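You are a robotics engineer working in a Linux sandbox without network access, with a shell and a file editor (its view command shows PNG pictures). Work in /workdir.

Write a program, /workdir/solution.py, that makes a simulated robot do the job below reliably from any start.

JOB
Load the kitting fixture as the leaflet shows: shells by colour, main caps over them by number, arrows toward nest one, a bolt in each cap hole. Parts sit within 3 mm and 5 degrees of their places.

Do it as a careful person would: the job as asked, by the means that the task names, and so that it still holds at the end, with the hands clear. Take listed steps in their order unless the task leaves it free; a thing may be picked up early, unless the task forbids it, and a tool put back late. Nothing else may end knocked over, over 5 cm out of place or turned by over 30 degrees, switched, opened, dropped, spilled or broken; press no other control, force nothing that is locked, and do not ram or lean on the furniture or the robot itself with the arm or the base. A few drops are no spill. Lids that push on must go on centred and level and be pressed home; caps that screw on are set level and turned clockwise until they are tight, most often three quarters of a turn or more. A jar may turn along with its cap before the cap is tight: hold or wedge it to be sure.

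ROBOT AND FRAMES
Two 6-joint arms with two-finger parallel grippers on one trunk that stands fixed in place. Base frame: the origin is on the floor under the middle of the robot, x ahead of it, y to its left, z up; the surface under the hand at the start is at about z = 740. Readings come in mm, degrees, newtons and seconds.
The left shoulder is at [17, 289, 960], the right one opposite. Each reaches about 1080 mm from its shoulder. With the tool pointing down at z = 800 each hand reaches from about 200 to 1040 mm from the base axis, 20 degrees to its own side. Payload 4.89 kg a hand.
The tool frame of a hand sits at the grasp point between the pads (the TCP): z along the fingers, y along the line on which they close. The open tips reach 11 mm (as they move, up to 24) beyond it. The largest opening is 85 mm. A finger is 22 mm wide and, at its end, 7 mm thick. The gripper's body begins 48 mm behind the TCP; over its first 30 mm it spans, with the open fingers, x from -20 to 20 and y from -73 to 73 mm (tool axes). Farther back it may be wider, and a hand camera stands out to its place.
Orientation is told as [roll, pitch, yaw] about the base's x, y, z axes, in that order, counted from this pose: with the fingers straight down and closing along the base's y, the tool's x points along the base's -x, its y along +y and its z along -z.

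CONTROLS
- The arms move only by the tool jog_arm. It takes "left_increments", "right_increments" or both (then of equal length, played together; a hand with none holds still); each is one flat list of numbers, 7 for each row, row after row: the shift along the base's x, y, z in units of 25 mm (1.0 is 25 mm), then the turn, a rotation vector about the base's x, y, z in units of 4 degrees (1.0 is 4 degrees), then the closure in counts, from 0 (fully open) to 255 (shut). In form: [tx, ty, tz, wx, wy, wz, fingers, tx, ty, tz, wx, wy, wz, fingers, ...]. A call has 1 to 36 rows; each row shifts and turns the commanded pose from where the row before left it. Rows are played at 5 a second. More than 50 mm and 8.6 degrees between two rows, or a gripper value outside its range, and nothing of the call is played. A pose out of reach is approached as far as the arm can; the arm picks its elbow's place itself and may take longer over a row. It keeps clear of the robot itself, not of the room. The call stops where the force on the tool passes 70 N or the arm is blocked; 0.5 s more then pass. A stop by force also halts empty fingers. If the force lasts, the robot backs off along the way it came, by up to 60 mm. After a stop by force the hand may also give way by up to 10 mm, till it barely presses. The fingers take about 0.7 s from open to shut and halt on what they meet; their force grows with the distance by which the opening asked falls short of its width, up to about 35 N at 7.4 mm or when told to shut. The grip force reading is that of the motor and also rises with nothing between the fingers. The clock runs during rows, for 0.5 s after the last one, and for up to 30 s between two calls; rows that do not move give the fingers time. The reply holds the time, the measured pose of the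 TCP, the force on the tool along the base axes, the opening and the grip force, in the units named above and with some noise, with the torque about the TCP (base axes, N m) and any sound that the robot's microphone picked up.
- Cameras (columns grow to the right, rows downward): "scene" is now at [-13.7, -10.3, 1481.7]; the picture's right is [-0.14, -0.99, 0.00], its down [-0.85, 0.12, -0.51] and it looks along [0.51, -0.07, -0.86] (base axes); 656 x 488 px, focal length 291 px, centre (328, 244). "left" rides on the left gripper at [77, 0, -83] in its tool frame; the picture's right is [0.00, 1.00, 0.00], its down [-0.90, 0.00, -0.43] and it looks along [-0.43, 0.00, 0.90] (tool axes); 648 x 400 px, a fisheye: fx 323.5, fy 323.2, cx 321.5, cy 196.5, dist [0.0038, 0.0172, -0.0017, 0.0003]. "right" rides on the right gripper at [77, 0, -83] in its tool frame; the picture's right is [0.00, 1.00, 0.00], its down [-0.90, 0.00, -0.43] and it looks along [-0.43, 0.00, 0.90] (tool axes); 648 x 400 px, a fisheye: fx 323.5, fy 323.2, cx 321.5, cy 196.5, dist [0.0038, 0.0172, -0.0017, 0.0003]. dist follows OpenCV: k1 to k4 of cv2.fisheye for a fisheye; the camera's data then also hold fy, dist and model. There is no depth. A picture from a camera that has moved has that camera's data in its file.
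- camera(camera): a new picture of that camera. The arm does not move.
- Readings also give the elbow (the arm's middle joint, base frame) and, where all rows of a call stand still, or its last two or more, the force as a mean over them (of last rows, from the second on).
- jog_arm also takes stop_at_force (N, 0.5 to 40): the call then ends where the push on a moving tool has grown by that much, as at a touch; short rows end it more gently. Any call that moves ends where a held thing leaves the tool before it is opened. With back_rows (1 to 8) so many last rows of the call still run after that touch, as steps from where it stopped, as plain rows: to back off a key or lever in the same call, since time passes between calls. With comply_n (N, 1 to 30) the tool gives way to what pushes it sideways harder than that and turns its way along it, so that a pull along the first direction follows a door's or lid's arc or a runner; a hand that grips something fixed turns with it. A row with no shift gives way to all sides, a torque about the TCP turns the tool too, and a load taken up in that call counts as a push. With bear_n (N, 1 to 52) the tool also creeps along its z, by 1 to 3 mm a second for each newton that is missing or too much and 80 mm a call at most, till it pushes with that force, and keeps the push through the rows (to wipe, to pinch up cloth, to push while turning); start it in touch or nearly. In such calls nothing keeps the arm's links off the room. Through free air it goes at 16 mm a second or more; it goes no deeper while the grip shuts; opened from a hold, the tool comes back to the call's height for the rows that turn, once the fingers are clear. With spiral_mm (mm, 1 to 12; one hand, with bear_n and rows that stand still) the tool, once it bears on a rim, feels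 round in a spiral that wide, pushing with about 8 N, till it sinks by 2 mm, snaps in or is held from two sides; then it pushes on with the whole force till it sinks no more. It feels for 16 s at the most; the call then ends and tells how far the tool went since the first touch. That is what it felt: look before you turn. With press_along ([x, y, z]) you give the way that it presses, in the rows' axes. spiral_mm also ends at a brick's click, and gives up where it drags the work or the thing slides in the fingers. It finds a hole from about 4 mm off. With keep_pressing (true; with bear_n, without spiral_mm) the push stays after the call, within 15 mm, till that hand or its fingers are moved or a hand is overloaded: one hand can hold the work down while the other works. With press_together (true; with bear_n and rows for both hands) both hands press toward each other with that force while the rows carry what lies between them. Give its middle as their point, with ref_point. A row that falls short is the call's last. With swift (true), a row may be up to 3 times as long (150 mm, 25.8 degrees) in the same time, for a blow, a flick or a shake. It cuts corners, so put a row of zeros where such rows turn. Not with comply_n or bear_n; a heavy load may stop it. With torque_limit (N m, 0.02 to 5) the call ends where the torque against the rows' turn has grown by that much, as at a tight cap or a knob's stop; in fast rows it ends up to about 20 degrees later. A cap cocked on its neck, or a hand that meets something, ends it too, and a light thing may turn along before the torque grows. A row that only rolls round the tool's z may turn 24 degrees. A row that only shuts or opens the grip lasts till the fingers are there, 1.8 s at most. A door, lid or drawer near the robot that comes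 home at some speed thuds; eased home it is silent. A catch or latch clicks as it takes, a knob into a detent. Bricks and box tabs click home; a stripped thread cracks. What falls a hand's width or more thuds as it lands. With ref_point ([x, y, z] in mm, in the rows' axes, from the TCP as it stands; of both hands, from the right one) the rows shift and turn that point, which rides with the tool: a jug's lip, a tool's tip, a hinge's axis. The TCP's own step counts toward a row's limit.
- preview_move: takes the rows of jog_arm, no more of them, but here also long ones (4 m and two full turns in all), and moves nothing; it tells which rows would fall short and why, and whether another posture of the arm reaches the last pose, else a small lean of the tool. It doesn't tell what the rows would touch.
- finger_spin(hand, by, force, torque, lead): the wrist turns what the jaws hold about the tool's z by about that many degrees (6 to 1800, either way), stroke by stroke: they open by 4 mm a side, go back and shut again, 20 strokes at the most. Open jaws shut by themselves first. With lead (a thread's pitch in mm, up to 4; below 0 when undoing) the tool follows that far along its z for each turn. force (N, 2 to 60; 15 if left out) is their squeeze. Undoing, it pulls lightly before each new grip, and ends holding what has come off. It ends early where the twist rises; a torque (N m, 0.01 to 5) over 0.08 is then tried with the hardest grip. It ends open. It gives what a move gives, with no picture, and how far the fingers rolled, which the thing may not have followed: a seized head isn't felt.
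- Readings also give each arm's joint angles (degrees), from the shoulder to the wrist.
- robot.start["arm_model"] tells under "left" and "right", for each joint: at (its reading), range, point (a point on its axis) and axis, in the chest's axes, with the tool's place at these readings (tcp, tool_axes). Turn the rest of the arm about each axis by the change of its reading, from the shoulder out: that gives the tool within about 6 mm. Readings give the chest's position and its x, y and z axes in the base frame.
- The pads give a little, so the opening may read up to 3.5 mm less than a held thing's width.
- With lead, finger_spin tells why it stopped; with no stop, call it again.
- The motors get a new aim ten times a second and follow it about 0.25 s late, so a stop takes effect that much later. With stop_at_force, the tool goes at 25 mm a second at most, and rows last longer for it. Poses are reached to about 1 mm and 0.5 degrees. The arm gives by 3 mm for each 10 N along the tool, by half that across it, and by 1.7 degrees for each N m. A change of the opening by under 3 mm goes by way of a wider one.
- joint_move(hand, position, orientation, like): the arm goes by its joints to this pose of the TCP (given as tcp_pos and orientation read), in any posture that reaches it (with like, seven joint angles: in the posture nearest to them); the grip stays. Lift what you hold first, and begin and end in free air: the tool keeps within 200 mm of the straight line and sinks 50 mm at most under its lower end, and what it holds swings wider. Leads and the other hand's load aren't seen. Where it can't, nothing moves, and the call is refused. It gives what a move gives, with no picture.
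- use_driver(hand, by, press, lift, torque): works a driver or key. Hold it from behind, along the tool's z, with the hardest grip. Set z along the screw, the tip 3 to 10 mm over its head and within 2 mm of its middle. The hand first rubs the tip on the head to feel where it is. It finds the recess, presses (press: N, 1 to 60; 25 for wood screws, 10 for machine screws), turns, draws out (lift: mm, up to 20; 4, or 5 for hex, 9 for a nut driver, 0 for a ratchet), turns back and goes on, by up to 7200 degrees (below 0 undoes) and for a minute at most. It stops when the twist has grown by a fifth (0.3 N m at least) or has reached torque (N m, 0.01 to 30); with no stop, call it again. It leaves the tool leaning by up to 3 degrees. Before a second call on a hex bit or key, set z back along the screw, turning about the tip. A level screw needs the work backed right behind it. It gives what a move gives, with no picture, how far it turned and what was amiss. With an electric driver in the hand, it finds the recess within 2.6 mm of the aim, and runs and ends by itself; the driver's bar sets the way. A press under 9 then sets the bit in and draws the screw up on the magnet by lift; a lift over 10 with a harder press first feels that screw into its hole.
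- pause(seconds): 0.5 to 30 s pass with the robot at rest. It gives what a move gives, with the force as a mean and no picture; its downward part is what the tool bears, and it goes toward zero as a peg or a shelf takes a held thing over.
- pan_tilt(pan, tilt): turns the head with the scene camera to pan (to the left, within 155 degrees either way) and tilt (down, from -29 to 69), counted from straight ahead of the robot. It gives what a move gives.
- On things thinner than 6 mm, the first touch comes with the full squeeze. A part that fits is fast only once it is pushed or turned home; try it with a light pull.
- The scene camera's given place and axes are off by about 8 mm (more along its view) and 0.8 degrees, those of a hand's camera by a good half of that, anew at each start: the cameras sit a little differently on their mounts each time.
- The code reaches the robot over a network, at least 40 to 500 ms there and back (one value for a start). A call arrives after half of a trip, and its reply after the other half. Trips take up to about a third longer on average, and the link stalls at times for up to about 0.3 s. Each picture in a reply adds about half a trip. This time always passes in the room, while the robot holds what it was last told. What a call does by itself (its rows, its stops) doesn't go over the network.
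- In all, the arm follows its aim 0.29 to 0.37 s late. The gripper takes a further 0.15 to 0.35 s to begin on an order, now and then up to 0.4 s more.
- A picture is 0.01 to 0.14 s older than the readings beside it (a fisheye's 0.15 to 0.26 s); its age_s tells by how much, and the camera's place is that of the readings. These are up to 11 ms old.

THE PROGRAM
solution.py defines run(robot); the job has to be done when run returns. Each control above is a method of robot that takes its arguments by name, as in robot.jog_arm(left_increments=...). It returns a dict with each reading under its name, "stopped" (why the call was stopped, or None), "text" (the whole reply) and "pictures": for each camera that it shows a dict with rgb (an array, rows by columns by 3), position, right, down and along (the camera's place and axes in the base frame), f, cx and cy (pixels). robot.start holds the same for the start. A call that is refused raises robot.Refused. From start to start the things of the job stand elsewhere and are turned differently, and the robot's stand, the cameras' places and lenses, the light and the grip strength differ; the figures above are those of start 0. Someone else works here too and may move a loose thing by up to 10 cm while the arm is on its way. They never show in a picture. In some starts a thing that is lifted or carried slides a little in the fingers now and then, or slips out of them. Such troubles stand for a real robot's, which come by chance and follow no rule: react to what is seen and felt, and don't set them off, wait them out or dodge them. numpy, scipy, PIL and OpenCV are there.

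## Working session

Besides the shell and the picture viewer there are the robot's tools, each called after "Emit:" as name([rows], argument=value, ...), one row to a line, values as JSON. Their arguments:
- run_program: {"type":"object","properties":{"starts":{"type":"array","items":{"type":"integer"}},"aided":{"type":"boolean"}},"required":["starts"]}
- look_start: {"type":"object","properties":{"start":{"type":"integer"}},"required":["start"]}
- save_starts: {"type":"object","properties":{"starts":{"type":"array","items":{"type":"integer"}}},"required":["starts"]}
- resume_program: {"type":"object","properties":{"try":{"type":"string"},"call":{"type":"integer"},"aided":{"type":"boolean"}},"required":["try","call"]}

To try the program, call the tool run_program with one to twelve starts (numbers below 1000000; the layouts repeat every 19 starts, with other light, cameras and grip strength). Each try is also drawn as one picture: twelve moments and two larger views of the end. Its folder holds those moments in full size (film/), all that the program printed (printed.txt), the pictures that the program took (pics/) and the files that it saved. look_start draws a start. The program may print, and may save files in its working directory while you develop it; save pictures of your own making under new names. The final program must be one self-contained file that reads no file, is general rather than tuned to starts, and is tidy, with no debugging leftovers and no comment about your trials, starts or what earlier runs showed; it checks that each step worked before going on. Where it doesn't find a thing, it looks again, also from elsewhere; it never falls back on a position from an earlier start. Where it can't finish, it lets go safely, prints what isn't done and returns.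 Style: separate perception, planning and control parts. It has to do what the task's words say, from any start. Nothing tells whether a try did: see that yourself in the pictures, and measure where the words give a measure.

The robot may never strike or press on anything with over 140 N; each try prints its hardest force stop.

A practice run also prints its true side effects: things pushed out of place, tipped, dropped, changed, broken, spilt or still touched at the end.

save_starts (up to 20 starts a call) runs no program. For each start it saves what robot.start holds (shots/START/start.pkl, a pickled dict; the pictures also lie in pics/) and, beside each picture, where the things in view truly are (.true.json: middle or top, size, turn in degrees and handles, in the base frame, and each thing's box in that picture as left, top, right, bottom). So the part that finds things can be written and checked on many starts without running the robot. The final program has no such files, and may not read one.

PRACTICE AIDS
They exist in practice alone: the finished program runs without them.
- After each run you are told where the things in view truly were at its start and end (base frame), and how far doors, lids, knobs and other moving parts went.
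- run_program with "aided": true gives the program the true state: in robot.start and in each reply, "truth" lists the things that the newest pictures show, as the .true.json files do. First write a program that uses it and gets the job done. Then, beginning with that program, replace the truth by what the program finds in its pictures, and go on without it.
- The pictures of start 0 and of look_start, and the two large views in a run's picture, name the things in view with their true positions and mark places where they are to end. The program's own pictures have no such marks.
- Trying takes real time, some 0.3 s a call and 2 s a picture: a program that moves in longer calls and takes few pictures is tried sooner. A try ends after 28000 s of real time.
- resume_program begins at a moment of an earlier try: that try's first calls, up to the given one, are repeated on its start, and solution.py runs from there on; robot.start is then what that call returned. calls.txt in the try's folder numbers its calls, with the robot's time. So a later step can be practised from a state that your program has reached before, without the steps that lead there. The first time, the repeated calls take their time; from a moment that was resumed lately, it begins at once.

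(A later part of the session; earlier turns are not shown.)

View /workdir/v/a.png

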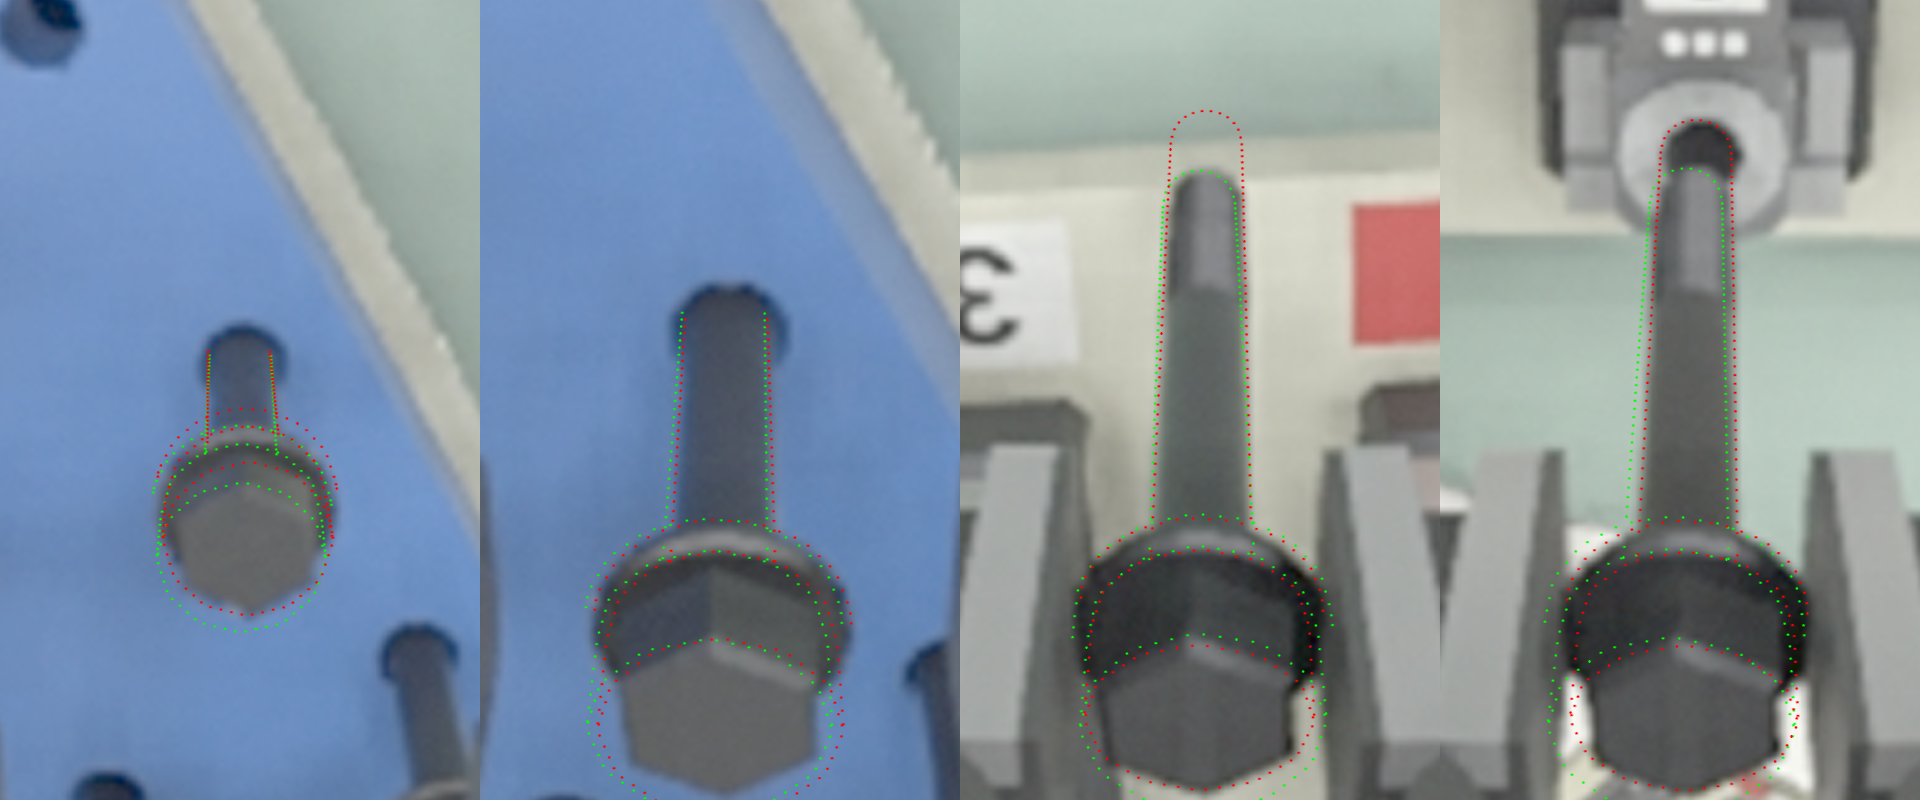

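```bash
cd /workdir && wc -l src/*.py dev/*.py && cat src/p0_head.py src/p1_models.py
```

```text
   108 src/p0_head.py
   434 src/p1_models.py
   311 src/p2_perception.py
   299 src/p3_recognition.py
   290 src/p4_planning.py
   150 src/p5_control.py
   426 src/p6_job.py
    39 dev/ba.py
    31 dev/base.py
     6 dev/build.py
    33 dev/cam.py
    21 dev/e1.py
    28 dev/e2.py
    33 dev/e3.py
    49 dev/e4.py
    15 dev/e5.py
    43 dev/e6.py
    23 dev/e7.py
    26 dev/g1.py
    21 dev/g2.py
    42 dev/g3.py
    16 dev/g4.py
    36 dev/g5.py
    13 dev/g6.py
    26 dev/g7.py
    16 dev/h1.py
    34 dev/h2.py
    13 dev/h3.py
     8 dev/h4.py
    14 dev/h5.py
    11 dev/h6.py
    26 dev/h7.py
    76 dev/harness.py
    13 dev/mont.py
    43 dev/rec.py
  2018 dev/sol.py
     8 dev/sub.py
    26 dev/t1.py
    18 dev/t2.py
    24 dev/t3.py
    31 dev/vis.py
  4898 total
"""Load the main-cap kitting fixture: five shells by colour, five caps by number, ten bolts.

The file has five parts: geometry, models, perception, planning and control; the job at its
end ties them together. Lengths are in mm, angles in degrees, forces in N. A pose is a 4 x 4
matrix, in the base frame unless it is said otherwise.
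"""
from contextlib import suppress
from functools import cache
from itertools import islice, product

import cv2
import numpy as np
from scipy.ndimage import gaussian_filter1d
from scipy.optimize import linear_sum_assignment
from scipy.sparse.csgraph import dijkstra
from scipy.spatial import cKDTree
from scipy.spatial.transform import Rotation

# ======================================================================================
# Geometry
# ======================================================================================

X, Y, Z = np.eye(3)
FINGERS_DOWN = np.diag([-1.0, 1.0, -1.0])


def unit(vectors):
    return vectors / (np.linalg.norm(vectors, axis=-1, keepdims=True) + 1e-12)


def turn(rotation_vectors):
    """Rotation matrices from rotation vectors in degrees."""
    vectors = np.asarray(rotation_vectors, float)
    return Rotation.from_rotvec(vectors.reshape(-1, 3), degrees=True).as_matrix().reshape(vectors.shape + (3,))


def turn_of(axes):
    """Rotation vectors in degrees from rotation matrices."""
    return Rotation.from_matrix(axes).as_rotvec(degrees=True)


def swing(start, end):
    """The smallest rotation that takes one direction to another."""
    axis = np.cross(start, end)
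    angle = np.degrees(np.arctan2(np.linalg.norm(axis), start @ end))
    if np.linalg.norm(axis) < 1e-6:
        axis = np.cross(start, np.eye(3)[np.argmin(np.abs(start))])
    return turn(unit(axis) * angle)


def frame(place=(0, 0, 0), axes=np.eye(3)):
    """A pose, or a stack of poses, from places and axes."""
    place, axes = np.asarray(place, float), np.asarray(axes, float)
    pose = np.zeros(np.broadcast_shapes(place.shape[:-1], axes.shape[:-2]) + (4, 4))
    pose[..., :3, :3], pose[..., :3, 3], pose[..., 3, 3] = axes, place, 1
    return pose


def nudge(six):
    """The pose given by a shift and a rotation vector."""
    return frame(six[..., :3], turn(six[..., 3:]))


def shifted(pose, by):
    return frame(pose[..., :3, 3] + by, pose[..., :3, :3])


def inverse(pose):
    return np.linalg.inv(pose)


def apply(pose, points):
    """Points of a frame, told in its parent frame; a stack of poses gives a stack of results."""
    place = pose[:3, 3] if pose.ndim == 2 else pose[..., None, :3, 3]
    return points @ np.swapaxes(pose[..., :3, :3], -1, -2) + place


def apart(first, second):
    """Distance and angle between two poses."""
    step = inverse(first) @ second
    return np.linalg.norm(step[:3, 3]), np.linalg.norm(turn_of(step[:3, :3]))


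def angle_to(direction, other):
    return np.degrees(np.arccos(np.clip(direction @ other, -1, 1)))


def heading(direction):
    return np.degrees(np.arctan2(direction[..., 1], direction[..., 0]))


def wrapped(angle):
    return (angle + 180) % 360 - 180


def arc(radius, start, end, corners):
    angles = np.radians(np.linspace(start, end, corners))
    return radius * np.c_[np.cos(angles), np.sin(angles)]


def ring(radius, corners):
    return arc(radius, 0, 360, corners + 1)[:-1]


def rectangle(left, right, low, high):
    return np.array([(left, low), (right, low), (right, high), (left, high)], float)


# ======================================================================================
# Models: what the things measure and look like
# ======================================================================================

RED, GREEN, BLUE, YELLOW, TINTED, WHITE, BEIGE, BLACK, GREY, METAL, BENCH, ANY = range(12)
COLOUR_NAMES = {RED: "red", GREEN: "green", BLUE: "blue", YELLOW: "yellow"}

BENCH_Z = 740.0
PLATE_TOP = 14.0
NEST_FLOOR = 34.0
NEST_Y = (186.0, 93.0, 0.0, -93.0, -186.0)
HOLE_X = 42.9
HOLE_TOP = 48.2
RACK_FLOOR = 8.0
RACK_TOP = 43.0
RACK_HOLES = [(x, y) for y in (27.5, -27.5) for x in (-110, -55, 0, 55, 110)]
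BOLT_LENGTH = 93.0
SHANK_LENGTH = 80.0
ON_EDGE = frame(axes=np.array([X, Z, -Y]).T)


class Face:
    """A flat polygon, counter-clockwise from outside.

    For each side, `beyond` holds the normal of the next face where that has the same look, so
    that the side shows only in outline; None marks a side that always shows.
    """

    def __init__(self, corners, look, beyond=None):
        self.corners, self.look = corners, look
        self.following = np.roll(corners, -1, axis=0)
        self.normal = unit(np.cross(corners, self.following).sum(0))
        self.beyond = [-self.normal if n is None else n for n in beyond or [None] * len(corners)]

    def area_samples(self, step):
        along = unit(self.following[0] - self.corners[0])
        basis = np.array([along, np.cross(self.normal, along)])
        flat = (self.corners - self.corners[0]) @ basis.T
        low, size = flat.min(0), np.ptp(flat, axis=0)
        counts = np.ceil(size / step).astype(int)
        grid = low + (np.indices(counts).reshape(2, -1).T + 0.5) * size / counts
        inside = np.zeros(len(grid), bool)
        for (u0, v0), (u1, v1) in zip(flat, np.roll(flat, -1, axis=0)):
            if v0 != v1:
                crossing = u0 + (grid[:, 1] - v0) * (u1 - u0) / (v1 - v0)
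                inside ^= ((v0 > grid[:, 1]) != (v1 > grid[:, 1])) & (grid[:, 0] < crossing)
        points = self.corners[0] + grid[inside] @ basis
        return np.c_[points, np.tile([*self.normal, np.prod(size / counts), self.look], (len(points), 1))]

    def outline(self, step):
        """The corners with points between them, for a lens that bends straight lines."""
        counts = np.ceil(np.linalg.norm(self.following - self.corners, axis=1) / step).astype(int)
        return np.vstack([np.linspace(*side, endpoint=False) for side in zip(self.corners, self.following, counts)])

    def edge_samples(self, step):
        rows = []
        for start, end, beyond in zip(self.corners, self.following, self.beyond):
            length = np.linalg.norm(end - start)
            count = int(np.ceil(length / step))
            points = start + np.outer((np.arange(count) + 0.5) / count, end - start)
            shared = [*unit(end - start), *self.normal, *beyond, length / count, self.look]
            rows.append(np.c_[points, np.tile(shared, (count, 1))])
        return np.vstack(rows)


def sticker(outline, look, pose):
    """One face in the x-y plane of a pose."""
    return [Face(apply(pose, np.c_[outline, np.zeros(len(outline))]), look)]


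def prism(outline, low, high, look, pose=frame(), wall_looks=None, ends=(True, True)):
    """The faces of a counter-clockwise outline drawn out along the z of a pose."""
    count = len(outline)
    looks = wall_looks or [look] * count
    bottom, top = (apply(pose, np.c_[outline, np.full(count, z)]) for z in (low, high))
    up = pose[:3, 2]
    sides = np.roll(bottom, -1, axis=0) - bottom
    walls = unit(np.cross(sides, up))
    faces = []
    for i in range(count):
        before, after = i - 1, (i + 1) % count
        beyond = [-up if looks[i] == look else None, None, up if looks[i] == look else None, None]
        for slot, other, bend in ((1, after, sides[after] @ walls[i]), (3, before, sides[i] @ walls[before])):
            if looks[other] == looks[i]:
                beyond[slot] = walls[other] if bend < 0 else walls[i]
        faces.append(Face(np.array([bottom[i], bottom[after], top[after], top[i]]), looks[i], beyond))
    if ends[0]:
        faces.append(Face(bottom[::-1], look, list(np.roll(walls[::-1], -1, axis=0))))
    if ends[1]:
        faces.append(Face(top, look, list(walls)))
    return faces


def block(left, right, near, far, low, high, look):
    return prism(rectangle(left, right, near, far), low, high, look)


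def rounded(left, right, near, far, radius):
    centres = rectangle(left + radius, right - radius, near + radius, far - radius)
    return np.vstack([centre + arc(radius, 180 + 90 * i, 270 + 90 * i, 3) for i, centre in enumerate(centres)])


class Shape:
    """A rigid thing, sampled into points on its faces and points on its edges."""

    def __init__(self, body, stickers=(), step=2.0):
        area = np.vstack([face.area_samples(step) for face in body])
        marked = np.zeros(len(area), bool)
        if stickers:
            marks = np.vstack([face.area_samples(step) for face in stickers])
            area = area[cKDTree(marks[:, :3]).query(area[:, :3])[0] > 0.9 * step]
            marked = np.r_[np.zeros(len(area), bool), np.ones(len(marks), bool)]
            area = np.vstack([area, marks])
        self.points, self.normals, self.areas = area[:, :3], area[:, 3:6], area[:, 6]
        self.looks = area[:, 7].astype(int)
        self.telling = np.where(marked | (self.looks < TINTED), 3.0, 1.0)
        self.faces = [*body, *stickers]
        outlines = [face.outline(12) for face in self.faces]
        self.outlines, self.starts = np.vstack(outlines), np.cumsum([0, *map(len, outlines)])
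        self.planes = np.array([(*face.normal, -face.normal @ face.corners[0]) for face in self.faces])
        edges = np.vstack([face.edge_samples(step) for face in self.faces])
        self.edge_points, self.edge_ways, self.edge_normals, self.edge_beyond = np.split(edges[:, :12], 4, axis=1)
        self.edge_lengths, self.edge_looks = edges[:, 12], edges[:, 13].astype(int)
        corners = np.vstack([face.corners for face in body])
        self.corners = np.unique(corners.round(2), axis=0)
        self.middle = (corners.min(0) + corners.max(0)) / 2
        self.radius = np.linalg.norm(corners - self.middle, axis=1).max()
        outline = np.unique(self.edge_points.round(1), axis=0)
        self.solid = np.vstack([self.points, outline])

    def probes(self, count):
        """Evenly drawn indices of face points, and the weight that each stands for."""
        total = np.cumsum(self.areas * self.telling)
        jitter = np.random.default_rng(count).random(count)
        return np.searchsorted(total, (np.arange(count) + jitter) / count * total[-1]), total[-1] / count


def shell_shape(colour):
    """Origin on the axis of the arch, x along its chord, z toward its crown."""
    outside = np.vstack([arc(26.5, 0, 33, 4)[:-1], arc(26.5, 33, 147, 13), arc(26.5, 147, 180, 4)[1:]])
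    outline = np.vstack([outside, arc(24, 180, 0, 13)])
    looks = [colour if 3 <= i < 15 else METAL for i in range(len(outline))]
    return Shape(prism(outline, -9.5, 9.5, METAL, ON_EDGE, looks), step=1.5)


def on_crown(angle, radius):
    """A pose on a cap's crown, with z along the outward normal."""
    return frame(axes=turn(angle * Y)) @ frame(radius * Z)


# The numbers on a cap, two on its crown and one on each flank; each reads upward along its x.
CAP_LABELS = [on_crown(-14.2, 58.4), on_crown(14.2, 58.4)] + [
    frame((0, side * 11.4, 45.8), np.array([Z, side * X, side * Y]).T) for side in (-1, 1)]
CAP_ARROW = np.array([(-2.2, -10), (2.2, -10), (2.2, -1.3), (7, -1.3), (0, 9.7), (-7, -1.3), (-2.2, -1.3)])


def cap_shape():
    """Origin in the middle of the parting face, x through the holes, y along the arrow."""
    outline = np.vstack([[(31.5, 0)], arc(57.9, 57, 123, 9), [(-31.5, 0)], arc(26.5, 180, 0, 13)])
    bridge = prism(outline, -10, 10, GREY, ON_EDGE, [METAL if 0 < i < 9 else GREY for i in range(len(outline))])
    body = [face for face in bridge if np.abs(face.corners[:, 0]).min() < 31]
    stickers = sticker(CAP_ARROW, YELLOW, frame(58.4 * Z))
    for side, top, flank in zip((-1, 1), CAP_LABELS[:2], CAP_LABELS[2:]):
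        boss = frame(side * HOLE_X * X)
        walls = prism(rounded(-11.75, 11.75, -11.75, 11.75, 4), 0, HOLE_TOP - 1, METAL, boss, [GREY] * 12, (False, True))
        body += [face for face in walls if face.normal[0] * side > -0.9]
        body += sticker(rectangle(-11.75, 11.75, -11.75, 11.75), METAL, boss @ frame(axes=FINGERS_DOWN))
        body += sticker(ring(11, 16), METAL, shifted(boss, HOLE_TOP * Z))
        stickers += sticker(ring(5.7, 12), BLACK, shifted(boss, HOLE_TOP * Z))
        stickers += sticker(rectangle(-6, 6, -7.75, 7.75), WHITE, top) + sticker(rectangle(-7, 7, -9, 9), WHITE, flank)
    return Shape(body, stickers)


def bolt_shape():
    """Origin at the tip, z toward the head."""
    shank = prism(ring(4.45, 12), 0, SHANK_LENGTH, BLACK, ends=(True, False))
    flange = prism(ring(10.4, 16), SHANK_LENGTH, SHANK_LENGTH + 2.5, BLACK, ends=(True, False))
    head = prism(ring(9.2, 12), SHANK_LENGTH + 2.5, BOLT_LENGTH, GREY, wall_looks=[BLACK] * 12, ends=(False, True))
    return Shape(shank + flange + head, step=1.5)


PATCH_PLACES = [np.array([-85, y - 15, PLATE_TOP + 0.3]) for y in NEST_Y]
LABEL_PLACES = [np.array([-85, y + 15, PLATE_TOP + 0.3]) for y in NEST_Y]
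FIELD = rectangle(-11, 11, -13, 13)


def patches_shape(colours):
    return Shape([sticker(FIELD, colour, frame(place))[0] for colour, place in zip(colours, PATCH_PLACES)])


def fixture_shape(colours):
    """Origin on the bench under the middle nest, x along the nests, y toward nest one."""
    body = prism(rounded(-100, 90, -246, 246, 8), 0, PLATE_TOP, BEIGE, ends=(False, True))
    stickers = []
    for y, colour, patch, label in zip(NEST_Y, colours, PATCH_PLACES, LABEL_PLACES):
        body += block(-68, 68, y - 28, y + 28, PLATE_TOP, NEST_FLOOR, BLACK)
        body += prism(arc(24, 0, 180, 11), -8.3, 8.3, METAL, frame((0, y, NEST_FLOOR)) @ ON_EDGE)
        for way in (-1, 1):
            body += block(*sorted((way * 57, way * 66)), y - 22, y + 22, NEST_FLOOR, NEST_FLOOR + 14, METAL)
            for side in (-1, 1):
                cheek = sorted((y + side * 12.5, y + side * 22))
                body += block(*sorted((way * 38, way * 57)), *cheek, NEST_FLOOR, NEST_FLOOR + 14, METAL)
                lug = sorted((y + side * 12.3, y + side * 15))
                body += block(*sorted((way * 20, way * 26)), *lug, NEST_FLOOR, NEST_FLOOR + 6, METAL)
        stickers += sticker(FIELD, colour, frame(patch)) + sticker(FIELD, WHITE, frame(label))
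    shape = Shape(body, stickers)
    beside = np.abs(shape.points[:, 1, None] - np.array(NEST_Y)).min(1) > 28
    covered = ~beside & (np.abs(shape.points[:, 0]) < 68) & (np.abs(shape.points[:, 2] - PLATE_TOP) < 0.1)
    shape.areas[covered] = 0
    return shape


def rack_shape():
    """Origin on the bench under its middle, x along its rows."""
    foot = prism(rounded(-150, 150, -52, 52, 8), 0, RACK_FLOOR, BEIGE, ends=(False, True))
    holes = [sticker(ring(5.5, 12), BLACK, frame((x, y, RACK_TOP + 0.1)))[0] for x, y in RACK_HOLES]
    shape = Shape(foot + prism(rectangle(-128, 128, -44, 44), RACK_FLOOR, RACK_TOP, BLUE, ends=(False, True)), holes)
    under = (np.abs(shape.points[:, :2]) < (128, 44)).all(1) & (shape.looks == BEIGE)
    shape.areas[under] = 0
    return shape


def leaflet_shape():
    """The leaning board on its stand. Origin in the middle of its foot, x toward its back."""
    outline = np.array([(0, 0), (195, 0), (156, 264), (152, 264)], float)
    return Shape(prism(outline, -212, 212, WHITE, ON_EDGE), step=3.0)


def finger_reach(gap):
    """How far the finger tips stand beyond the TCP at an opening."""
    return np.interp(gap, (20, 35, 52, 85), (24.2, 23.0, 20.6, 11.0))


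@cache
def gripper_shape(gap):
    """The fingers and palm at an opening, as the hand's own camera sees them; in the tool frame."""
    tip, inner = finger_reach(gap), gap / 2
    body = block(-20, 20, -36, 36, -80, -50, ANY)
    for way in (90, 270):
        side = frame(axes=turn(way * Z)) @ ON_EDGE
        backing = [(inner + 7, tip - 44), (inner + 14, tip - 44), (inner + 14, tip - 11), (inner + 7, tip - 4)]
        elbow = min(inner + 50, 75)
        knuckle = [(inner + 2, tip - 46), (14, -50), (14, -72), (elbow, -72), (elbow, -60),
                   (inner + 32, tip - 42), (inner + 14, tip - 35), (inner + 3, tip - 37.5)]
        body += prism(rectangle(inner, inner + 7, tip - 37.5, tip), -11, 11, ANY, side)
        body += prism(np.array(backing), -8, 8, ANY, side) + prism(np.array(knuckle), -11, 11, ANY, side)
        body += prism(np.array([(12, -72), (inner + 16, tip - 52), (inner + 1, tip - 42), (6, -60)]), -19, 19, ANY, side)
    return Shape(body, step=20)


def box_points(left, right, near, far, low, high, step):
    """Points on the surface of a box."""
    sides = [np.linspace(a, b, int(np.ceil((b - a) / step)) + 1) for a, b in ((left, right), (near, far), (low, high))]
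    points = np.stack(np.meshgrid(*sides), -1).reshape(-1, 3)
    return points[np.isclose(points, (left, near, low)).any(1) | np.isclose(points, (right, far, high)).any(1)]


HAND_BOXES = [(-20, 20, -75, 75, -100, -58), (-42, 42, -42, 42, -190, -70), (42, 94, -28, 28, -130, -72),
              (-54, -42, -20, 20, -150, -76), (-60, 60, -60, 60, -300, -190)]
HAND_POINTS = np.vstack([box_points(*box, 16) for box in HAND_BOXES])


@cache
def hand_points(*gaps):
    """Points on the whole hand, with its fingers at each of the openings; in the tool frame."""
    points = [HAND_POINTS]
    for gap in gaps:
        tip, inner = finger_reach(gap), gap / 2
        finger = np.vstack([box_points(-11, 11, inner, inner + 7, tip - 36, tip, 6),
                            box_points(-8, 8, inner + 7, inner + 14, tip - 40, tip - 7, 8),
                            box_points(-18, 18, inner + 2, inner + 33, -60, tip - 41, 12)])
        points += [finger, finger * (1, -1, 1)]
    return np.vstack(points)


class Kind:
    """What all parts of one kind share.

    rests: ways to lie on the bench, upright first; spins: turns about z that change nothing;
    entry: how far over its seat it is still free; may_fall: how far over its seat, and over the
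    bench, it may be let go; push: the force that is enough to bring it home.
    """

    def __init__(self, rests, spins, entry, may_fall, push):
        self.rests, self.spins, self.entry = turn(np.array(rests)), spins, entry
        self.may_fall, self.push = may_fall, push


SHELL = Kind([0 * X, 90 * X, -90 * X, 180 * X], (0, 180), 14, (0, 14), 6)
CAP = Kind([0 * X, 90 * Y, -90 * Y, 90 * X, -90 * X, 165 * Y, -165 * Y], (0,), 19, (0, 3), 12)
BOLT = Kind([85.7 * Y], range(0, 360, 30), HOLE_TOP + 5, (30, 4), 6)


class Part:
    """A loose thing. Its label is a shell's colour or a cap's number; its pose is None while it is
    lost or in a hand, and `last_seen` is where it was."""

    def __init__(self, kind, shape, label=None):
        self.kind, self.shape, self.label = kind, shape, label
        self.pose = self.last_seen = None

    def __str__(self):
        if self.kind is SHELL:
            return f"{COLOUR_NAMES[self.label]} shell"
        return f"cap {self.label}" if self.kind is CAP else "bolt"

    @property
    def lies_flat(self):
        return abs(apply(self.pose, self.shape.corners)[:, 2].min() - BENCH_Z) < 0.001

    def lose(self, near=None):
        self.last_seen, self.pose = apply(self.pose, self.shape.middle) if near is None else near, None


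class Terrain:
    """The height of whatever stands on the bench, on a grid."""

    CELL, CORNER, SIZE = 2.0, np.array([0.0, -960.0]), (600, 960)

    def __init__(self, heights):
        self.heights, self.grown = heights, {0: heights}

    @classmethod
    def cells(cls, points):
        index = np.clip(((points[..., :2] - cls.CORNER) / cls.CELL).astype(int), 0, np.array(cls.SIZE) - 1)
        return index[..., 0], index[..., 1]

    @classmethod
    def places(cls):
        return (np.moveaxis(np.indices(cls.SIZE), 0, -1) + 0.5) * cls.CELL + cls.CORNER

    def with_things(self, things):
        heights = self.heights.copy()
        for shape, pose, _ in things:
            points = apply(pose, shape.solid)
            np.maximum.at(heights, self.cells(points), points[:, 2].astype(np.float32))
        return Terrain(cv2.morphologyEx(heights, cv2.MORPH_CLOSE, np.ones((3, 3), np.uint8)))

    def at(self, points, margin=0):
        """The greatest height within a margin of each point, or the least for a margin below zero."""
        if margin not in self.grown:
            disc = cv2.getStructuringElement(cv2.MORPH_ELLIPSE, (2 * round(abs(margin) / self.CELL) + 1,) * 2)
            self.grown[margin] = (cv2.dilate if margin > 0 else cv2.erode)(self.heights, disc)
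        return self.grown[margin][self.cells(points)]

    def clearance(self, poses, points, margin):
        """How far a body could sink at each pose before it touches."""
        placed = apply(poses.astype(np.float32), points.astype(np.float32))
        return (placed[..., 2] - self.at(placed, margin)).min(-1)


class World:
    """What is known of the bench: the fixed things, the parts, and where the parts belong."""

    WORK_DEPTH = 380

    def __init__(self):
        self.fixed = {}
        self.parts, self.colours, self.digits = [], [], []
        self.inland = np.full(Terrain.SIZE, np.inf, np.float32)
        self.ground = Terrain(np.full(Terrain.SIZE, BENCH_Z, np.float32))

    @property
    def fixture(self):
        return self.fixed["fixture"][1]

    def set_bench(self, corners):
        """Keep the bench's outline; behind the work area stand stock and the back wall."""
        mask = np.zeros(Terrain.SIZE, np.uint8)
        cv2.fillConvexPoly(mask, np.int32(Terrain.cells(corners)).T[:, ::-1].copy(), 1)
        behind = (Terrain.places() - self.fixture[:2, 3]) @ self.fixture[:2, 0] - self.WORK_DEPTH
        mask[behind > 0] = 0
        self.inland = cv2.distanceTransform(mask, cv2.DIST_L2, 3) * Terrain.CELL
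        heights = BENCH_Z + 140 * (behind > 0) + 900 * (behind > 110)
        self.ground = Terrain(heights.astype(np.float32)).with_things(self.fixed.values())

    def from_edge(self, points):
        """How far points lie inside the bench's outline."""
        return self.inland[Terrain.cells(points)]

    def loose(self, without=None):
        return [(p.shape, p.pose, None) for p in self.parts if p is not without and p.pose is not None]

    def things(self, without=None):
        return [*self.fixed.values(), *self.loose(without)]

    def terrain(self, without=None):
        return self.ground.with_things(self.loose(without))

    def of_kind(self, kind):
        return [part for part in self.parts if part.kind is kind]

    def nest(self, index):
        return self.fixture @ frame((0, NEST_Y[index], NEST_FLOOR))

    def holes(self):
        """The seats of the bolts in the caps that are in place, the far row first."""
        caps = sorted((cap for cap in self.of_kind(CAP) if self.is_seated(cap)), key=lambda cap: cap.label)
        mouths = [apply(cap.pose, (x, 0, HOLE_TOP)) for x in (HOLE_X, -HOLE_X) for cap in caps]
        return [frame((x, y, BENCH_Z + NEST_FLOOR), self.fixture[:3, :3]) for x, y, _ in mouths]

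    def in_nest(self, index):
        parts = [part for part in self.parts if part.pose is not None]
        return [part for part in parts if np.all(np.abs((inverse(self.nest(index)) @ part.pose)[:2, 3]) < (60, 30))]

    def rack_holes(self):
        return [self.fixed["rack"][1] @ frame((x, y, RACK_FLOOR)) for x, y in RACK_HOLES]

    def seats(self, part):
        """All places where a part would be right."""
        if part.kind is SHELL:
            return [self.nest(i) for i, colour in enumerate(self.colours) if colour == part.label]
        if part.kind is CAP:
            return [self.nest(part.label - 1)] if part.label else []
        return self.holes()

    def vacant(self, seats, part):
        others = [p.pose[:3, 3] for p in self.of_kind(part.kind) if p is not part and p.pose is not None]
        return [seat for seat in seats if all(np.linalg.norm(seat[:3, 3] - other) > 12 for other in others)]

    def is_seated(self, part):
        return part.pose is not None and any(sits_at(part, seat) for seat in self.seats(part))


def sits_at(part, seat):
    """Whether a part is in a seat, with room to spare on the 3 mm and 5 degrees that are allowed."""
    offset = inverse(seat) @ part.pose
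    if part.kind is BOLT:
        entry = apply(offset, HOLE_TOP * Z) - HOLE_TOP * Z
        return np.linalg.norm(entry) < 3.5 and angle_to(offset[:3, 2], Z) < 6
    turned = min(apart(frame(axes=turn(spin * Z)), offset)[1] for spin in part.kind.spins)
    return np.linalg.norm(apply(offset, part.shape.middle) - part.shape.middle) < 2.4 and turned < 4
```

```bash
cd /workdir && cat src/p2_perception.py
```

```text
# ======================================================================================
# Perception: pictures, and fitting models to them
# ======================================================================================

# Seen from inside a face of each look, the change of (r, g, b) across its edge.
EDGE_STEP = {
    RED: (-1, 0.5, 0.5), GREEN: (1, -1, 0), BLUE: (0.7, 0.3, -1), YELLOW: (-0.5, -0.5, 0.6),
    WHITE: (-0.4, -0.4, -0.4), BEIGE: (-0.7, -0.2, -0.2), BLACK: (0.6, 0.6, 0.6),
}


def ramp(values, zero, one):
    return np.clip((values - zero) / (one - zero), 0, 1)


def colour_measures(tone):
    r, g, b = np.moveaxis(tone, -1, 0)
    return (r + g + b) / 3, (r - g) / (r + g + 0.1), ((r + g) / 2 - b) / ((r + g) / 2 + b + 0.1)


def likeness(tone, bench_redness):
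    """For each look, how well each pixel of a balanced picture suits it (0 to 1)."""
    light, redness, yellowness = colour_measures(tone)
    suits = np.ones((ANY + 1,) + light.shape, np.float32)
    suits[RED] = ramp(redness, 0.12, 0.25) * ramp(yellowness, 0.45, 0.35)
    suits[GREEN] = ramp(redness / bench_redness, 1.6, 2.3) * ramp(yellowness, -0.05, 0.03) * ramp(light, 0.12, 0.2)
    suits[BLUE] = ramp(yellowness, -0.1, -0.2) * ramp(light, 0.16, 0.24)
    suits[YELLOW] = ramp(yellowness, 0.18, 0.3) * ramp(redness, 0.22, 0.14) * ramp(redness, -0.12, -0.06)
    suits[TINTED] = suits[:TINTED].max(0)
    plain = 1 - suits[TINTED]
    greenish = ramp(redness / bench_redness, 0.3, 0.6)
    suits[BENCH] = plain * greenish * ramp(light, 0.26, 0.38)
    neutral = plain - suits[BENCH]
    suits[WHITE] = neutral * ramp(light, 0.45, 0.65)
    suits[BEIGE] = neutral * ramp(light + 2 * np.clip(yellowness, -0.05, 0.1), 0.38, 0.56)
    suits[BLACK] = plain * ramp(light, 0.34, 0.22)
    suits[GREY] = np.maximum(neutral * ramp(light, 0.66, 0.46), plain * ramp(light, 0.46, 0.36)) * ramp(light, 0.12, 0.22)
    suits[METAL] = np.maximum(neutral, 0.8 * plain * ramp(light, 0.65, 0.45)) * ramp(light, 0.1, 0.22)
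    return suits.astype(np.float16)


class Camera:
    """What is learnt about a camera: how it sits on its mount, what has to be added to the places
    that its arm tells, and the colour that it gives white."""

    def __init__(self):
        self.mount, self.shift = np.zeros(6), np.zeros(3)
        self.white = self.rays = None


class View:
    """One picture with its camera, and what the known things should look like in it."""

    def __init__(self, picture, camera, grippers):
        self.camera, self.grippers = camera, grippers
        self.rgb = np.asarray(picture["rgb"], np.uint8)
        self.height, self.width = self.rgb.shape[:2]
        left, _, right = np.linalg.svd(np.array([picture[k] for k in ("right", "down", "along")], float).T)
        self.stated = frame(picture["position"], left @ right)
        self.focal = np.float32([picture["f"], picture.get("fy", picture["f"])])
        self.centre = np.float32([picture["cx"], picture["cy"]])
        self.bend = [float(k) for k in picture["dist"]] if picture.get("model") == "fisheye" else None
        if camera.white is None:
            paleness = self.rgb.min(2)
            low, high = np.percentile(paleness, (96, 99))
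            camera.white = self.rgb[(paleness >= low) & (paleness <= high)].mean(0)
        if camera.rays is None:
            camera.rays = self.rays(np.dstack(np.indices(self.rgb.shape[:2])[::-1])).astype(np.float32)
        self.balance()

    def balance(self):
        """Take out the camera's colour cast, and set the exposure by the bench."""
        self.tone = self.rgb / self.camera.white.astype(np.float32)
        smooth = cv2.GaussianBlur(self.tone, (0, 0), 0.7)
        light, redness, yellowness = colour_measures(smooth[::3, ::3])
        bench = (redness < -0.035) & (redness > -0.2) & (np.abs(yellowness) < 0.08) & (light > 0.3)
        gain, bench_redness = 1.0, -0.08
        if bench.mean() > 0.04:
            gain, bench_redness = 0.68 / float(np.median(light[bench])), float(np.median(redness[bench]))
        self.tone *= gain
        self.suits = likeness(smooth * gain, bench_redness)
        self.depth = np.full((self.height, self.width), 1e4, np.float32)
        self.explained = np.full_like(self.depth, 0.5)

    @property
    def pose(self):
        return shifted(self.stated @ nudge(self.camera.mount), self.camera.shift)

    def bent(self, angle):
        square = angle * angle
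        k1, k2, k3, k4 = self.bend
        return 1 + square * (k1 + square * (k2 + square * (k3 + square * k4)))

    def pixels(self, local):
        """Where points of the camera's frame lie in the picture."""
        x, y, z = np.moveaxis(local, -1, 0)
        if self.bend is None:
            scale = 1 / np.maximum(z, 1e-3)
        else:
            radius = np.sqrt(x * x + y * y) + 1e-6
            angle = np.minimum(np.arctan2(radius, z), 1.6)
            scale = angle * self.bent(angle) / radius
        return np.stack([x * scale, y * scale], -1) * self.focal + self.centre

    def project(self, points):
        return self.pixels(apply(inverse(self.pose), points))

    def rays(self, pixels):
        """The directions of pixels in the camera's frame."""
        flat = (pixels - self.centre) / self.focal
        if self.bend is None:
            return unit(np.concatenate([flat, np.ones_like(flat[..., :1])], -1))
        angle = seen = np.linalg.norm(flat, axis=-1, keepdims=True)
        for _ in range(5):
            angle = seen / self.bent(angle)
        return np.concatenate([unit(flat) * np.sin(angle), np.cos(angle)], -1)

    def at_height(self, rays, z):
        """Where rays come down to a height; very far off if they do not."""
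        pose = self.pose
        rays = rays @ pose[:3, :3].T
        return pose[:3, 3] + rays * ((z - pose[2, 3]) / np.minimum(rays[..., 2], -1e-3))[..., None]

    def cells(self, pixels):
        """Flat pixel indices, and which of them lie inside the picture."""
        u, v = pixels[..., 0] + 0.5, pixels[..., 1] + 0.5
        inside = (u > 2) & (u < self.width - 2) & (v > 2) & (v < self.height - 2)
        return np.where(inside, v.astype(np.int32) * self.width + u.astype(np.int32), 0), inside

    def sample(self, pixels):
        pixels = pixels.astype(np.float32)
        return cv2.remap(self.tone, pixels[..., 0], pixels[..., 1], cv2.INTER_LINEAR, None, cv2.BORDER_REPLICATE)

    def shows(self, points):
        """Which points lie in the picture and behind nothing that is known."""
        local = apply(inverse(self.pose), points)
        cells, inside = self.cells(self.pixels(local))
        return inside & (np.linalg.norm(local, axis=-1) < self.depth.take(cells) + 8)

    def hides(self, shape, pose, points):
        """Which of its own points a shape hides."""
        depth = np.full_like(self.depth, 1e4)
        self.draw(shape, pose, ANY, depth, np.zeros(depth.shape, np.uint8))
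        local = apply(inverse(self.pose) @ pose, points)
        farthest = cv2.dilate(depth, np.ones((3, 3), np.uint8)).take(self.cells(self.pixels(local))[0])
        return np.linalg.norm(local, axis=-1) > farthest + 3

    def patch(self, pose, xs, ys):
        """The picture as it lies on the x-y plane of a pose."""
        x, y = np.meshgrid(xs, ys, indexing="ij")
        return self.sample(self.project(apply(pose, np.stack([x, y, 0 * x], -1))))

    def draw(self, shape, pose, look, depths, looks):
        """Draw a shape's faces into pictures of depths and looks, where they are in front."""
        to_shape = inverse(pose) @ self.pose
        pixels, planes = self.project(apply(pose, shape.outlines)), shape.planes @ to_shape
        size = (self.width, self.height)
        lows = np.clip(np.minimum.reduceat(pixels, shape.starts[:-1]), 0, size).astype(int)
        highs = np.clip(np.maximum.reduceat(pixels, shape.starts[:-1]) + 2, 0, size).astype(int)
        for i in np.flatnonzero((planes[:, 3] > 0) & (highs > lows).all(1)):
            box = np.s_[lows[i, 1]:highs[i, 1], lows[i, 0]:highs[i, 0]]
            outline = np.clip(pixels[shape.starts[i]:shape.starts[i + 1]] - lows[i], -2000, 2000)
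            covered = cv2.fillPoly(np.zeros(looks[box].shape, np.uint8), [np.int32(outline * 8)], 1, shift=3)
            depth = planes[i, 3] / np.maximum(self.camera.rays[box] @ -planes[i, :3].astype(np.float32), 1e-6)
            nearer = (covered > 0) & (depth < depths[box])
            depths[box][nearer] = depth[nearer]
            looks[box][nearer] = shape.faces[i].look if look is None else look

    def expect(self, things, world):
        """Draw the known things, to tell which pixels they explain and what they hide."""
        self.depth[:] = 1e4
        on_bench = world.from_edge(self.at_height(self.camera.rays[::4, ::4], BENCH_Z)) > 6
        looks = cv2.resize(np.uint8(np.where(on_bench, BENCH, ANY)), (self.width, self.height), interpolation=0)
        for thing in [*things, *self.grippers]:
            self.draw(*thing, self.depth, looks)
        self.explained[:] = 0.3
        for look in np.flatnonzero(np.bincount(looks.ravel())):
            near = cv2.dilate(np.uint8(looks == look), np.ones((7, 7), np.uint8)) > 0
            self.explained[near] = np.maximum(self.explained[near], self.suits[look][near])


def evidence(views, shape, poses, count=400):
    """For each pose: how many more pixels the shape explains than the known things do alone,
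    how many suit it, how many it covers, and how many it would if nothing hid it."""
    chosen, weight = shape.probes(count)
    points, normals = shape.points[chosen].astype(np.float32), shape.normals[chosen].astype(np.float32)
    sums = np.zeros((4, len(poses)))
    for view in views:
        relative = (inverse(view.pose) @ poses).astype(np.float32)
        first = shape.looks[chosen] * view.depth.size
        for at in range(0, len(poses), 200):
            batch = relative[at:at + 200]
            local = apply(batch, points)
            eyes = -np.einsum("nji,nj->ni", batch[:, :3, :3], batch[:, :3, 3])
            facing = np.maximum(eyes @ normals.T - np.einsum("ij,ij->i", points, normals), 0)
            distance = np.sqrt(np.einsum("nij,nij->ni", local, local))
            cells, inside = view.cells(view.pixels(local))
            whole = facing / (distance * distance * distance)
            area = whole * (inside & (distance < view.depth.take(cells) + 8))
            suited = (area * view.suits.take(first + cells)).sum(1)
            found = [suited - (area * view.explained.take(cells)).sum(1), suited, area.sum(1), whole.sum(1)]
            sums[:, at:at + 200] += np.array(found) * weight * view.focal.prod()
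    return sums


def varied(shape, poses, changes, axes):
    """Poses shifted along, and turned about, axes through the shape's middle."""
    pivots = frame(apply(poses, shape.middle[None])[..., 0, :], axes)
    return pivots @ nudge(changes) @ inverse(pivots) @ poses


def climb(views, shape, poses, spread, axes=np.eye(3), plausibility=None, keep=12, rounds=10):
    """From many guesses, the few distinct poses that explain most, best first."""
    rng = np.random.default_rng(0)

    def merit(candidates, count):
        gain = evidence(views, shape, candidates, count)[0]
        return gain if plausibility is None else np.minimum(gain, gain * plausibility(candidates))

    def best_of(candidates, merits, most):
        marks = apply(candidates, shape.middle + shape.radius * np.eye(3)[[0, 2]]).reshape(-1, 6)
        chosen, merits = [], merits.copy()
        while len(chosen) < most and np.isfinite(merits.max()):
            chosen.append(merits.argmax())
            merits[np.abs(marks - marks[chosen[-1]]).max(1) < 0.25 * shape.radius] = -np.inf
        return candidates[chosen]

    poses = best_of(poses, merit(poses, 160), keep)
    for scale in np.geomspace(1, 0.1, rounds):
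        changes = rng.normal(size=(len(poses), 40, 6)) * spread * scale * rng.uniform(0.3, 1, (1, 40, 1))
        changes[:, 0] = 0
        brood = varied(shape, poses[:, None], changes, axes)
        merits = merit(brood.reshape(-1, 4, 4), 300 if scale > 0.3 else 700).reshape(len(poses), -1)
        parents = brood[np.arange(len(poses)), merits.argmax(1)]
        poses = best_of(parents, merits.max(1), max(3, int(0.75 * len(poses))))
    return poses


class Edges:
    """A shape's edges as one picture shows them, sought within `reach` pixels of a pose."""

    def __init__(self, view, shape, pose, reach):
        relative = inverse(view.pose) @ pose
        sight = inverse(relative)[:3, 3] - shape.edge_points
        facing, beyond = (np.einsum("ij,ij->i", sight, n) for n in (shape.edge_normals, shape.edge_beyond))
        chosen = np.flatnonzero((facing > 0) & (beyond < 0))
        chosen = chosen[view.shows(apply(pose, shape.edge_points[chosen]))]
        if len(chosen):
            chosen = chosen[~view.hides(shape, pose, shape.edge_points[chosen])]
        self.view, self.points = view, shape.edge_points[chosen]
        self.pixels, self.outward = np.zeros((2, 0, 2))
        self.lengths, self.weights = np.zeros((2, 0))
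        if len(chosen):
            pixels = view.pixels(apply(relative, self.points))
            ways = view.pixels(apply(relative, self.points + shape.edge_ways[chosen])) - pixels
            self.outward = unit(ways[:, ::-1] * (-1, 1))
            offsets, strength = self.steps(pixels, shape.edge_looks[chosen], reach)
            self.pixels = pixels + offsets[:, None] * self.outward
            self.lengths = np.minimum(np.linalg.norm(ways, axis=1) * shape.edge_lengths[chosen], 4) / 4
            self.weights = strength * self.lengths

    def steps(self, pixels, looks, reach):
        """How far outward of each pixel the fitting change of colour lies, and how clear it is."""
        offsets = np.arange(-reach - 3, reach + 3.01, 0.5)
        profiles = self.view.sample(pixels[:, None] + offsets[:, None] * self.outward[:, None])
        slopes = gaussian_filter1d(profiles, 1.6, axis=1, order=1) * 6
        response = np.linalg.norm(slopes, axis=2) / 2
        for look in set(looks) & set(EDGE_STEP):
            response[looks == look] = slopes[looks == look] @ np.float32(EDGE_STEP[look])
        before, here, after = response[:, 5:-7], response[:, 6:-6], response[:, 7:-5]
        peaks = np.sqrt(np.maximum(here, 0)) * (here >= before) * (here > after)
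        best = np.arange(len(pixels)), (peaks / (1 + (offsets[6:-6] / reach) ** 2)).argmax(1)
        curve = np.minimum(before[best] - 2 * here[best] + after[best], -1e-6)
        between = np.clip(0.25 * (before[best] - after[best]) / curve, -0.25, 0.25)
        return offsets[6:-6][best[1]] + between, ramp(peaks[best] ** 2, 0.03, 0.15)

    def errors(self, pose):
        return np.einsum("ij,ij->i", self.view.project(apply(pose, self.points)) - self.pixels, self.outward)


def fit_edges(errors_of, values, spread, weights, tolerance):
    """Gauss-Newton steps toward the values that make edge errors small and stray little from zero
    for their `spread`. Edges that stay much farther off than `tolerance` count little."""
    for _ in range(4):
        errors = errors_of(values)
        slopes = np.array([errors_of(values + 0.01 * step) - errors for step in np.eye(len(values))]) / 0.01
        trust = weights / (1 + (errors / tolerance) ** 2) ** 2
        stiffness = np.diag(np.maximum(spread, 0.01) ** -2.0)
        values = values - np.linalg.solve((slopes * trust) @ slopes.T + stiffness,
                                          (slopes * trust) @ errors + stiffness @ values)
    return values


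def refine(views, shape, pose, spread, axes=np.eye(3), expected=None):
    """Fit a pose to the edges in the pictures; `spread` tells how far it may stray from the expected one."""
    expected = pose if expected is None else expected
    pivot = frame(apply(expected, shape.middle), axes)
    step = inverse(pivot) @ pose @ inverse(expected) @ pivot
    change = np.r_[step[:3, 3], turn_of(step[:3, :3]), 0]
    for reach in (4, 3, 2):
        edges = [Edges(view, shape, varied(shape, expected, change[:6], axes), reach) for view in views]

        def errors_of(values):
            guess, blur_growth = varied(shape, expected, values[:6], axes), values[6]
            return np.concatenate([e.errors(guess) for e in edges]) + blur_growth

        weights = np.concatenate([e.weights for e in edges])
        change = fit_edges(errors_of, change, np.r_[spread, 0.3], weights, 0.7 * reach)
    return varied(shape, expected, change[:6], axes)
```

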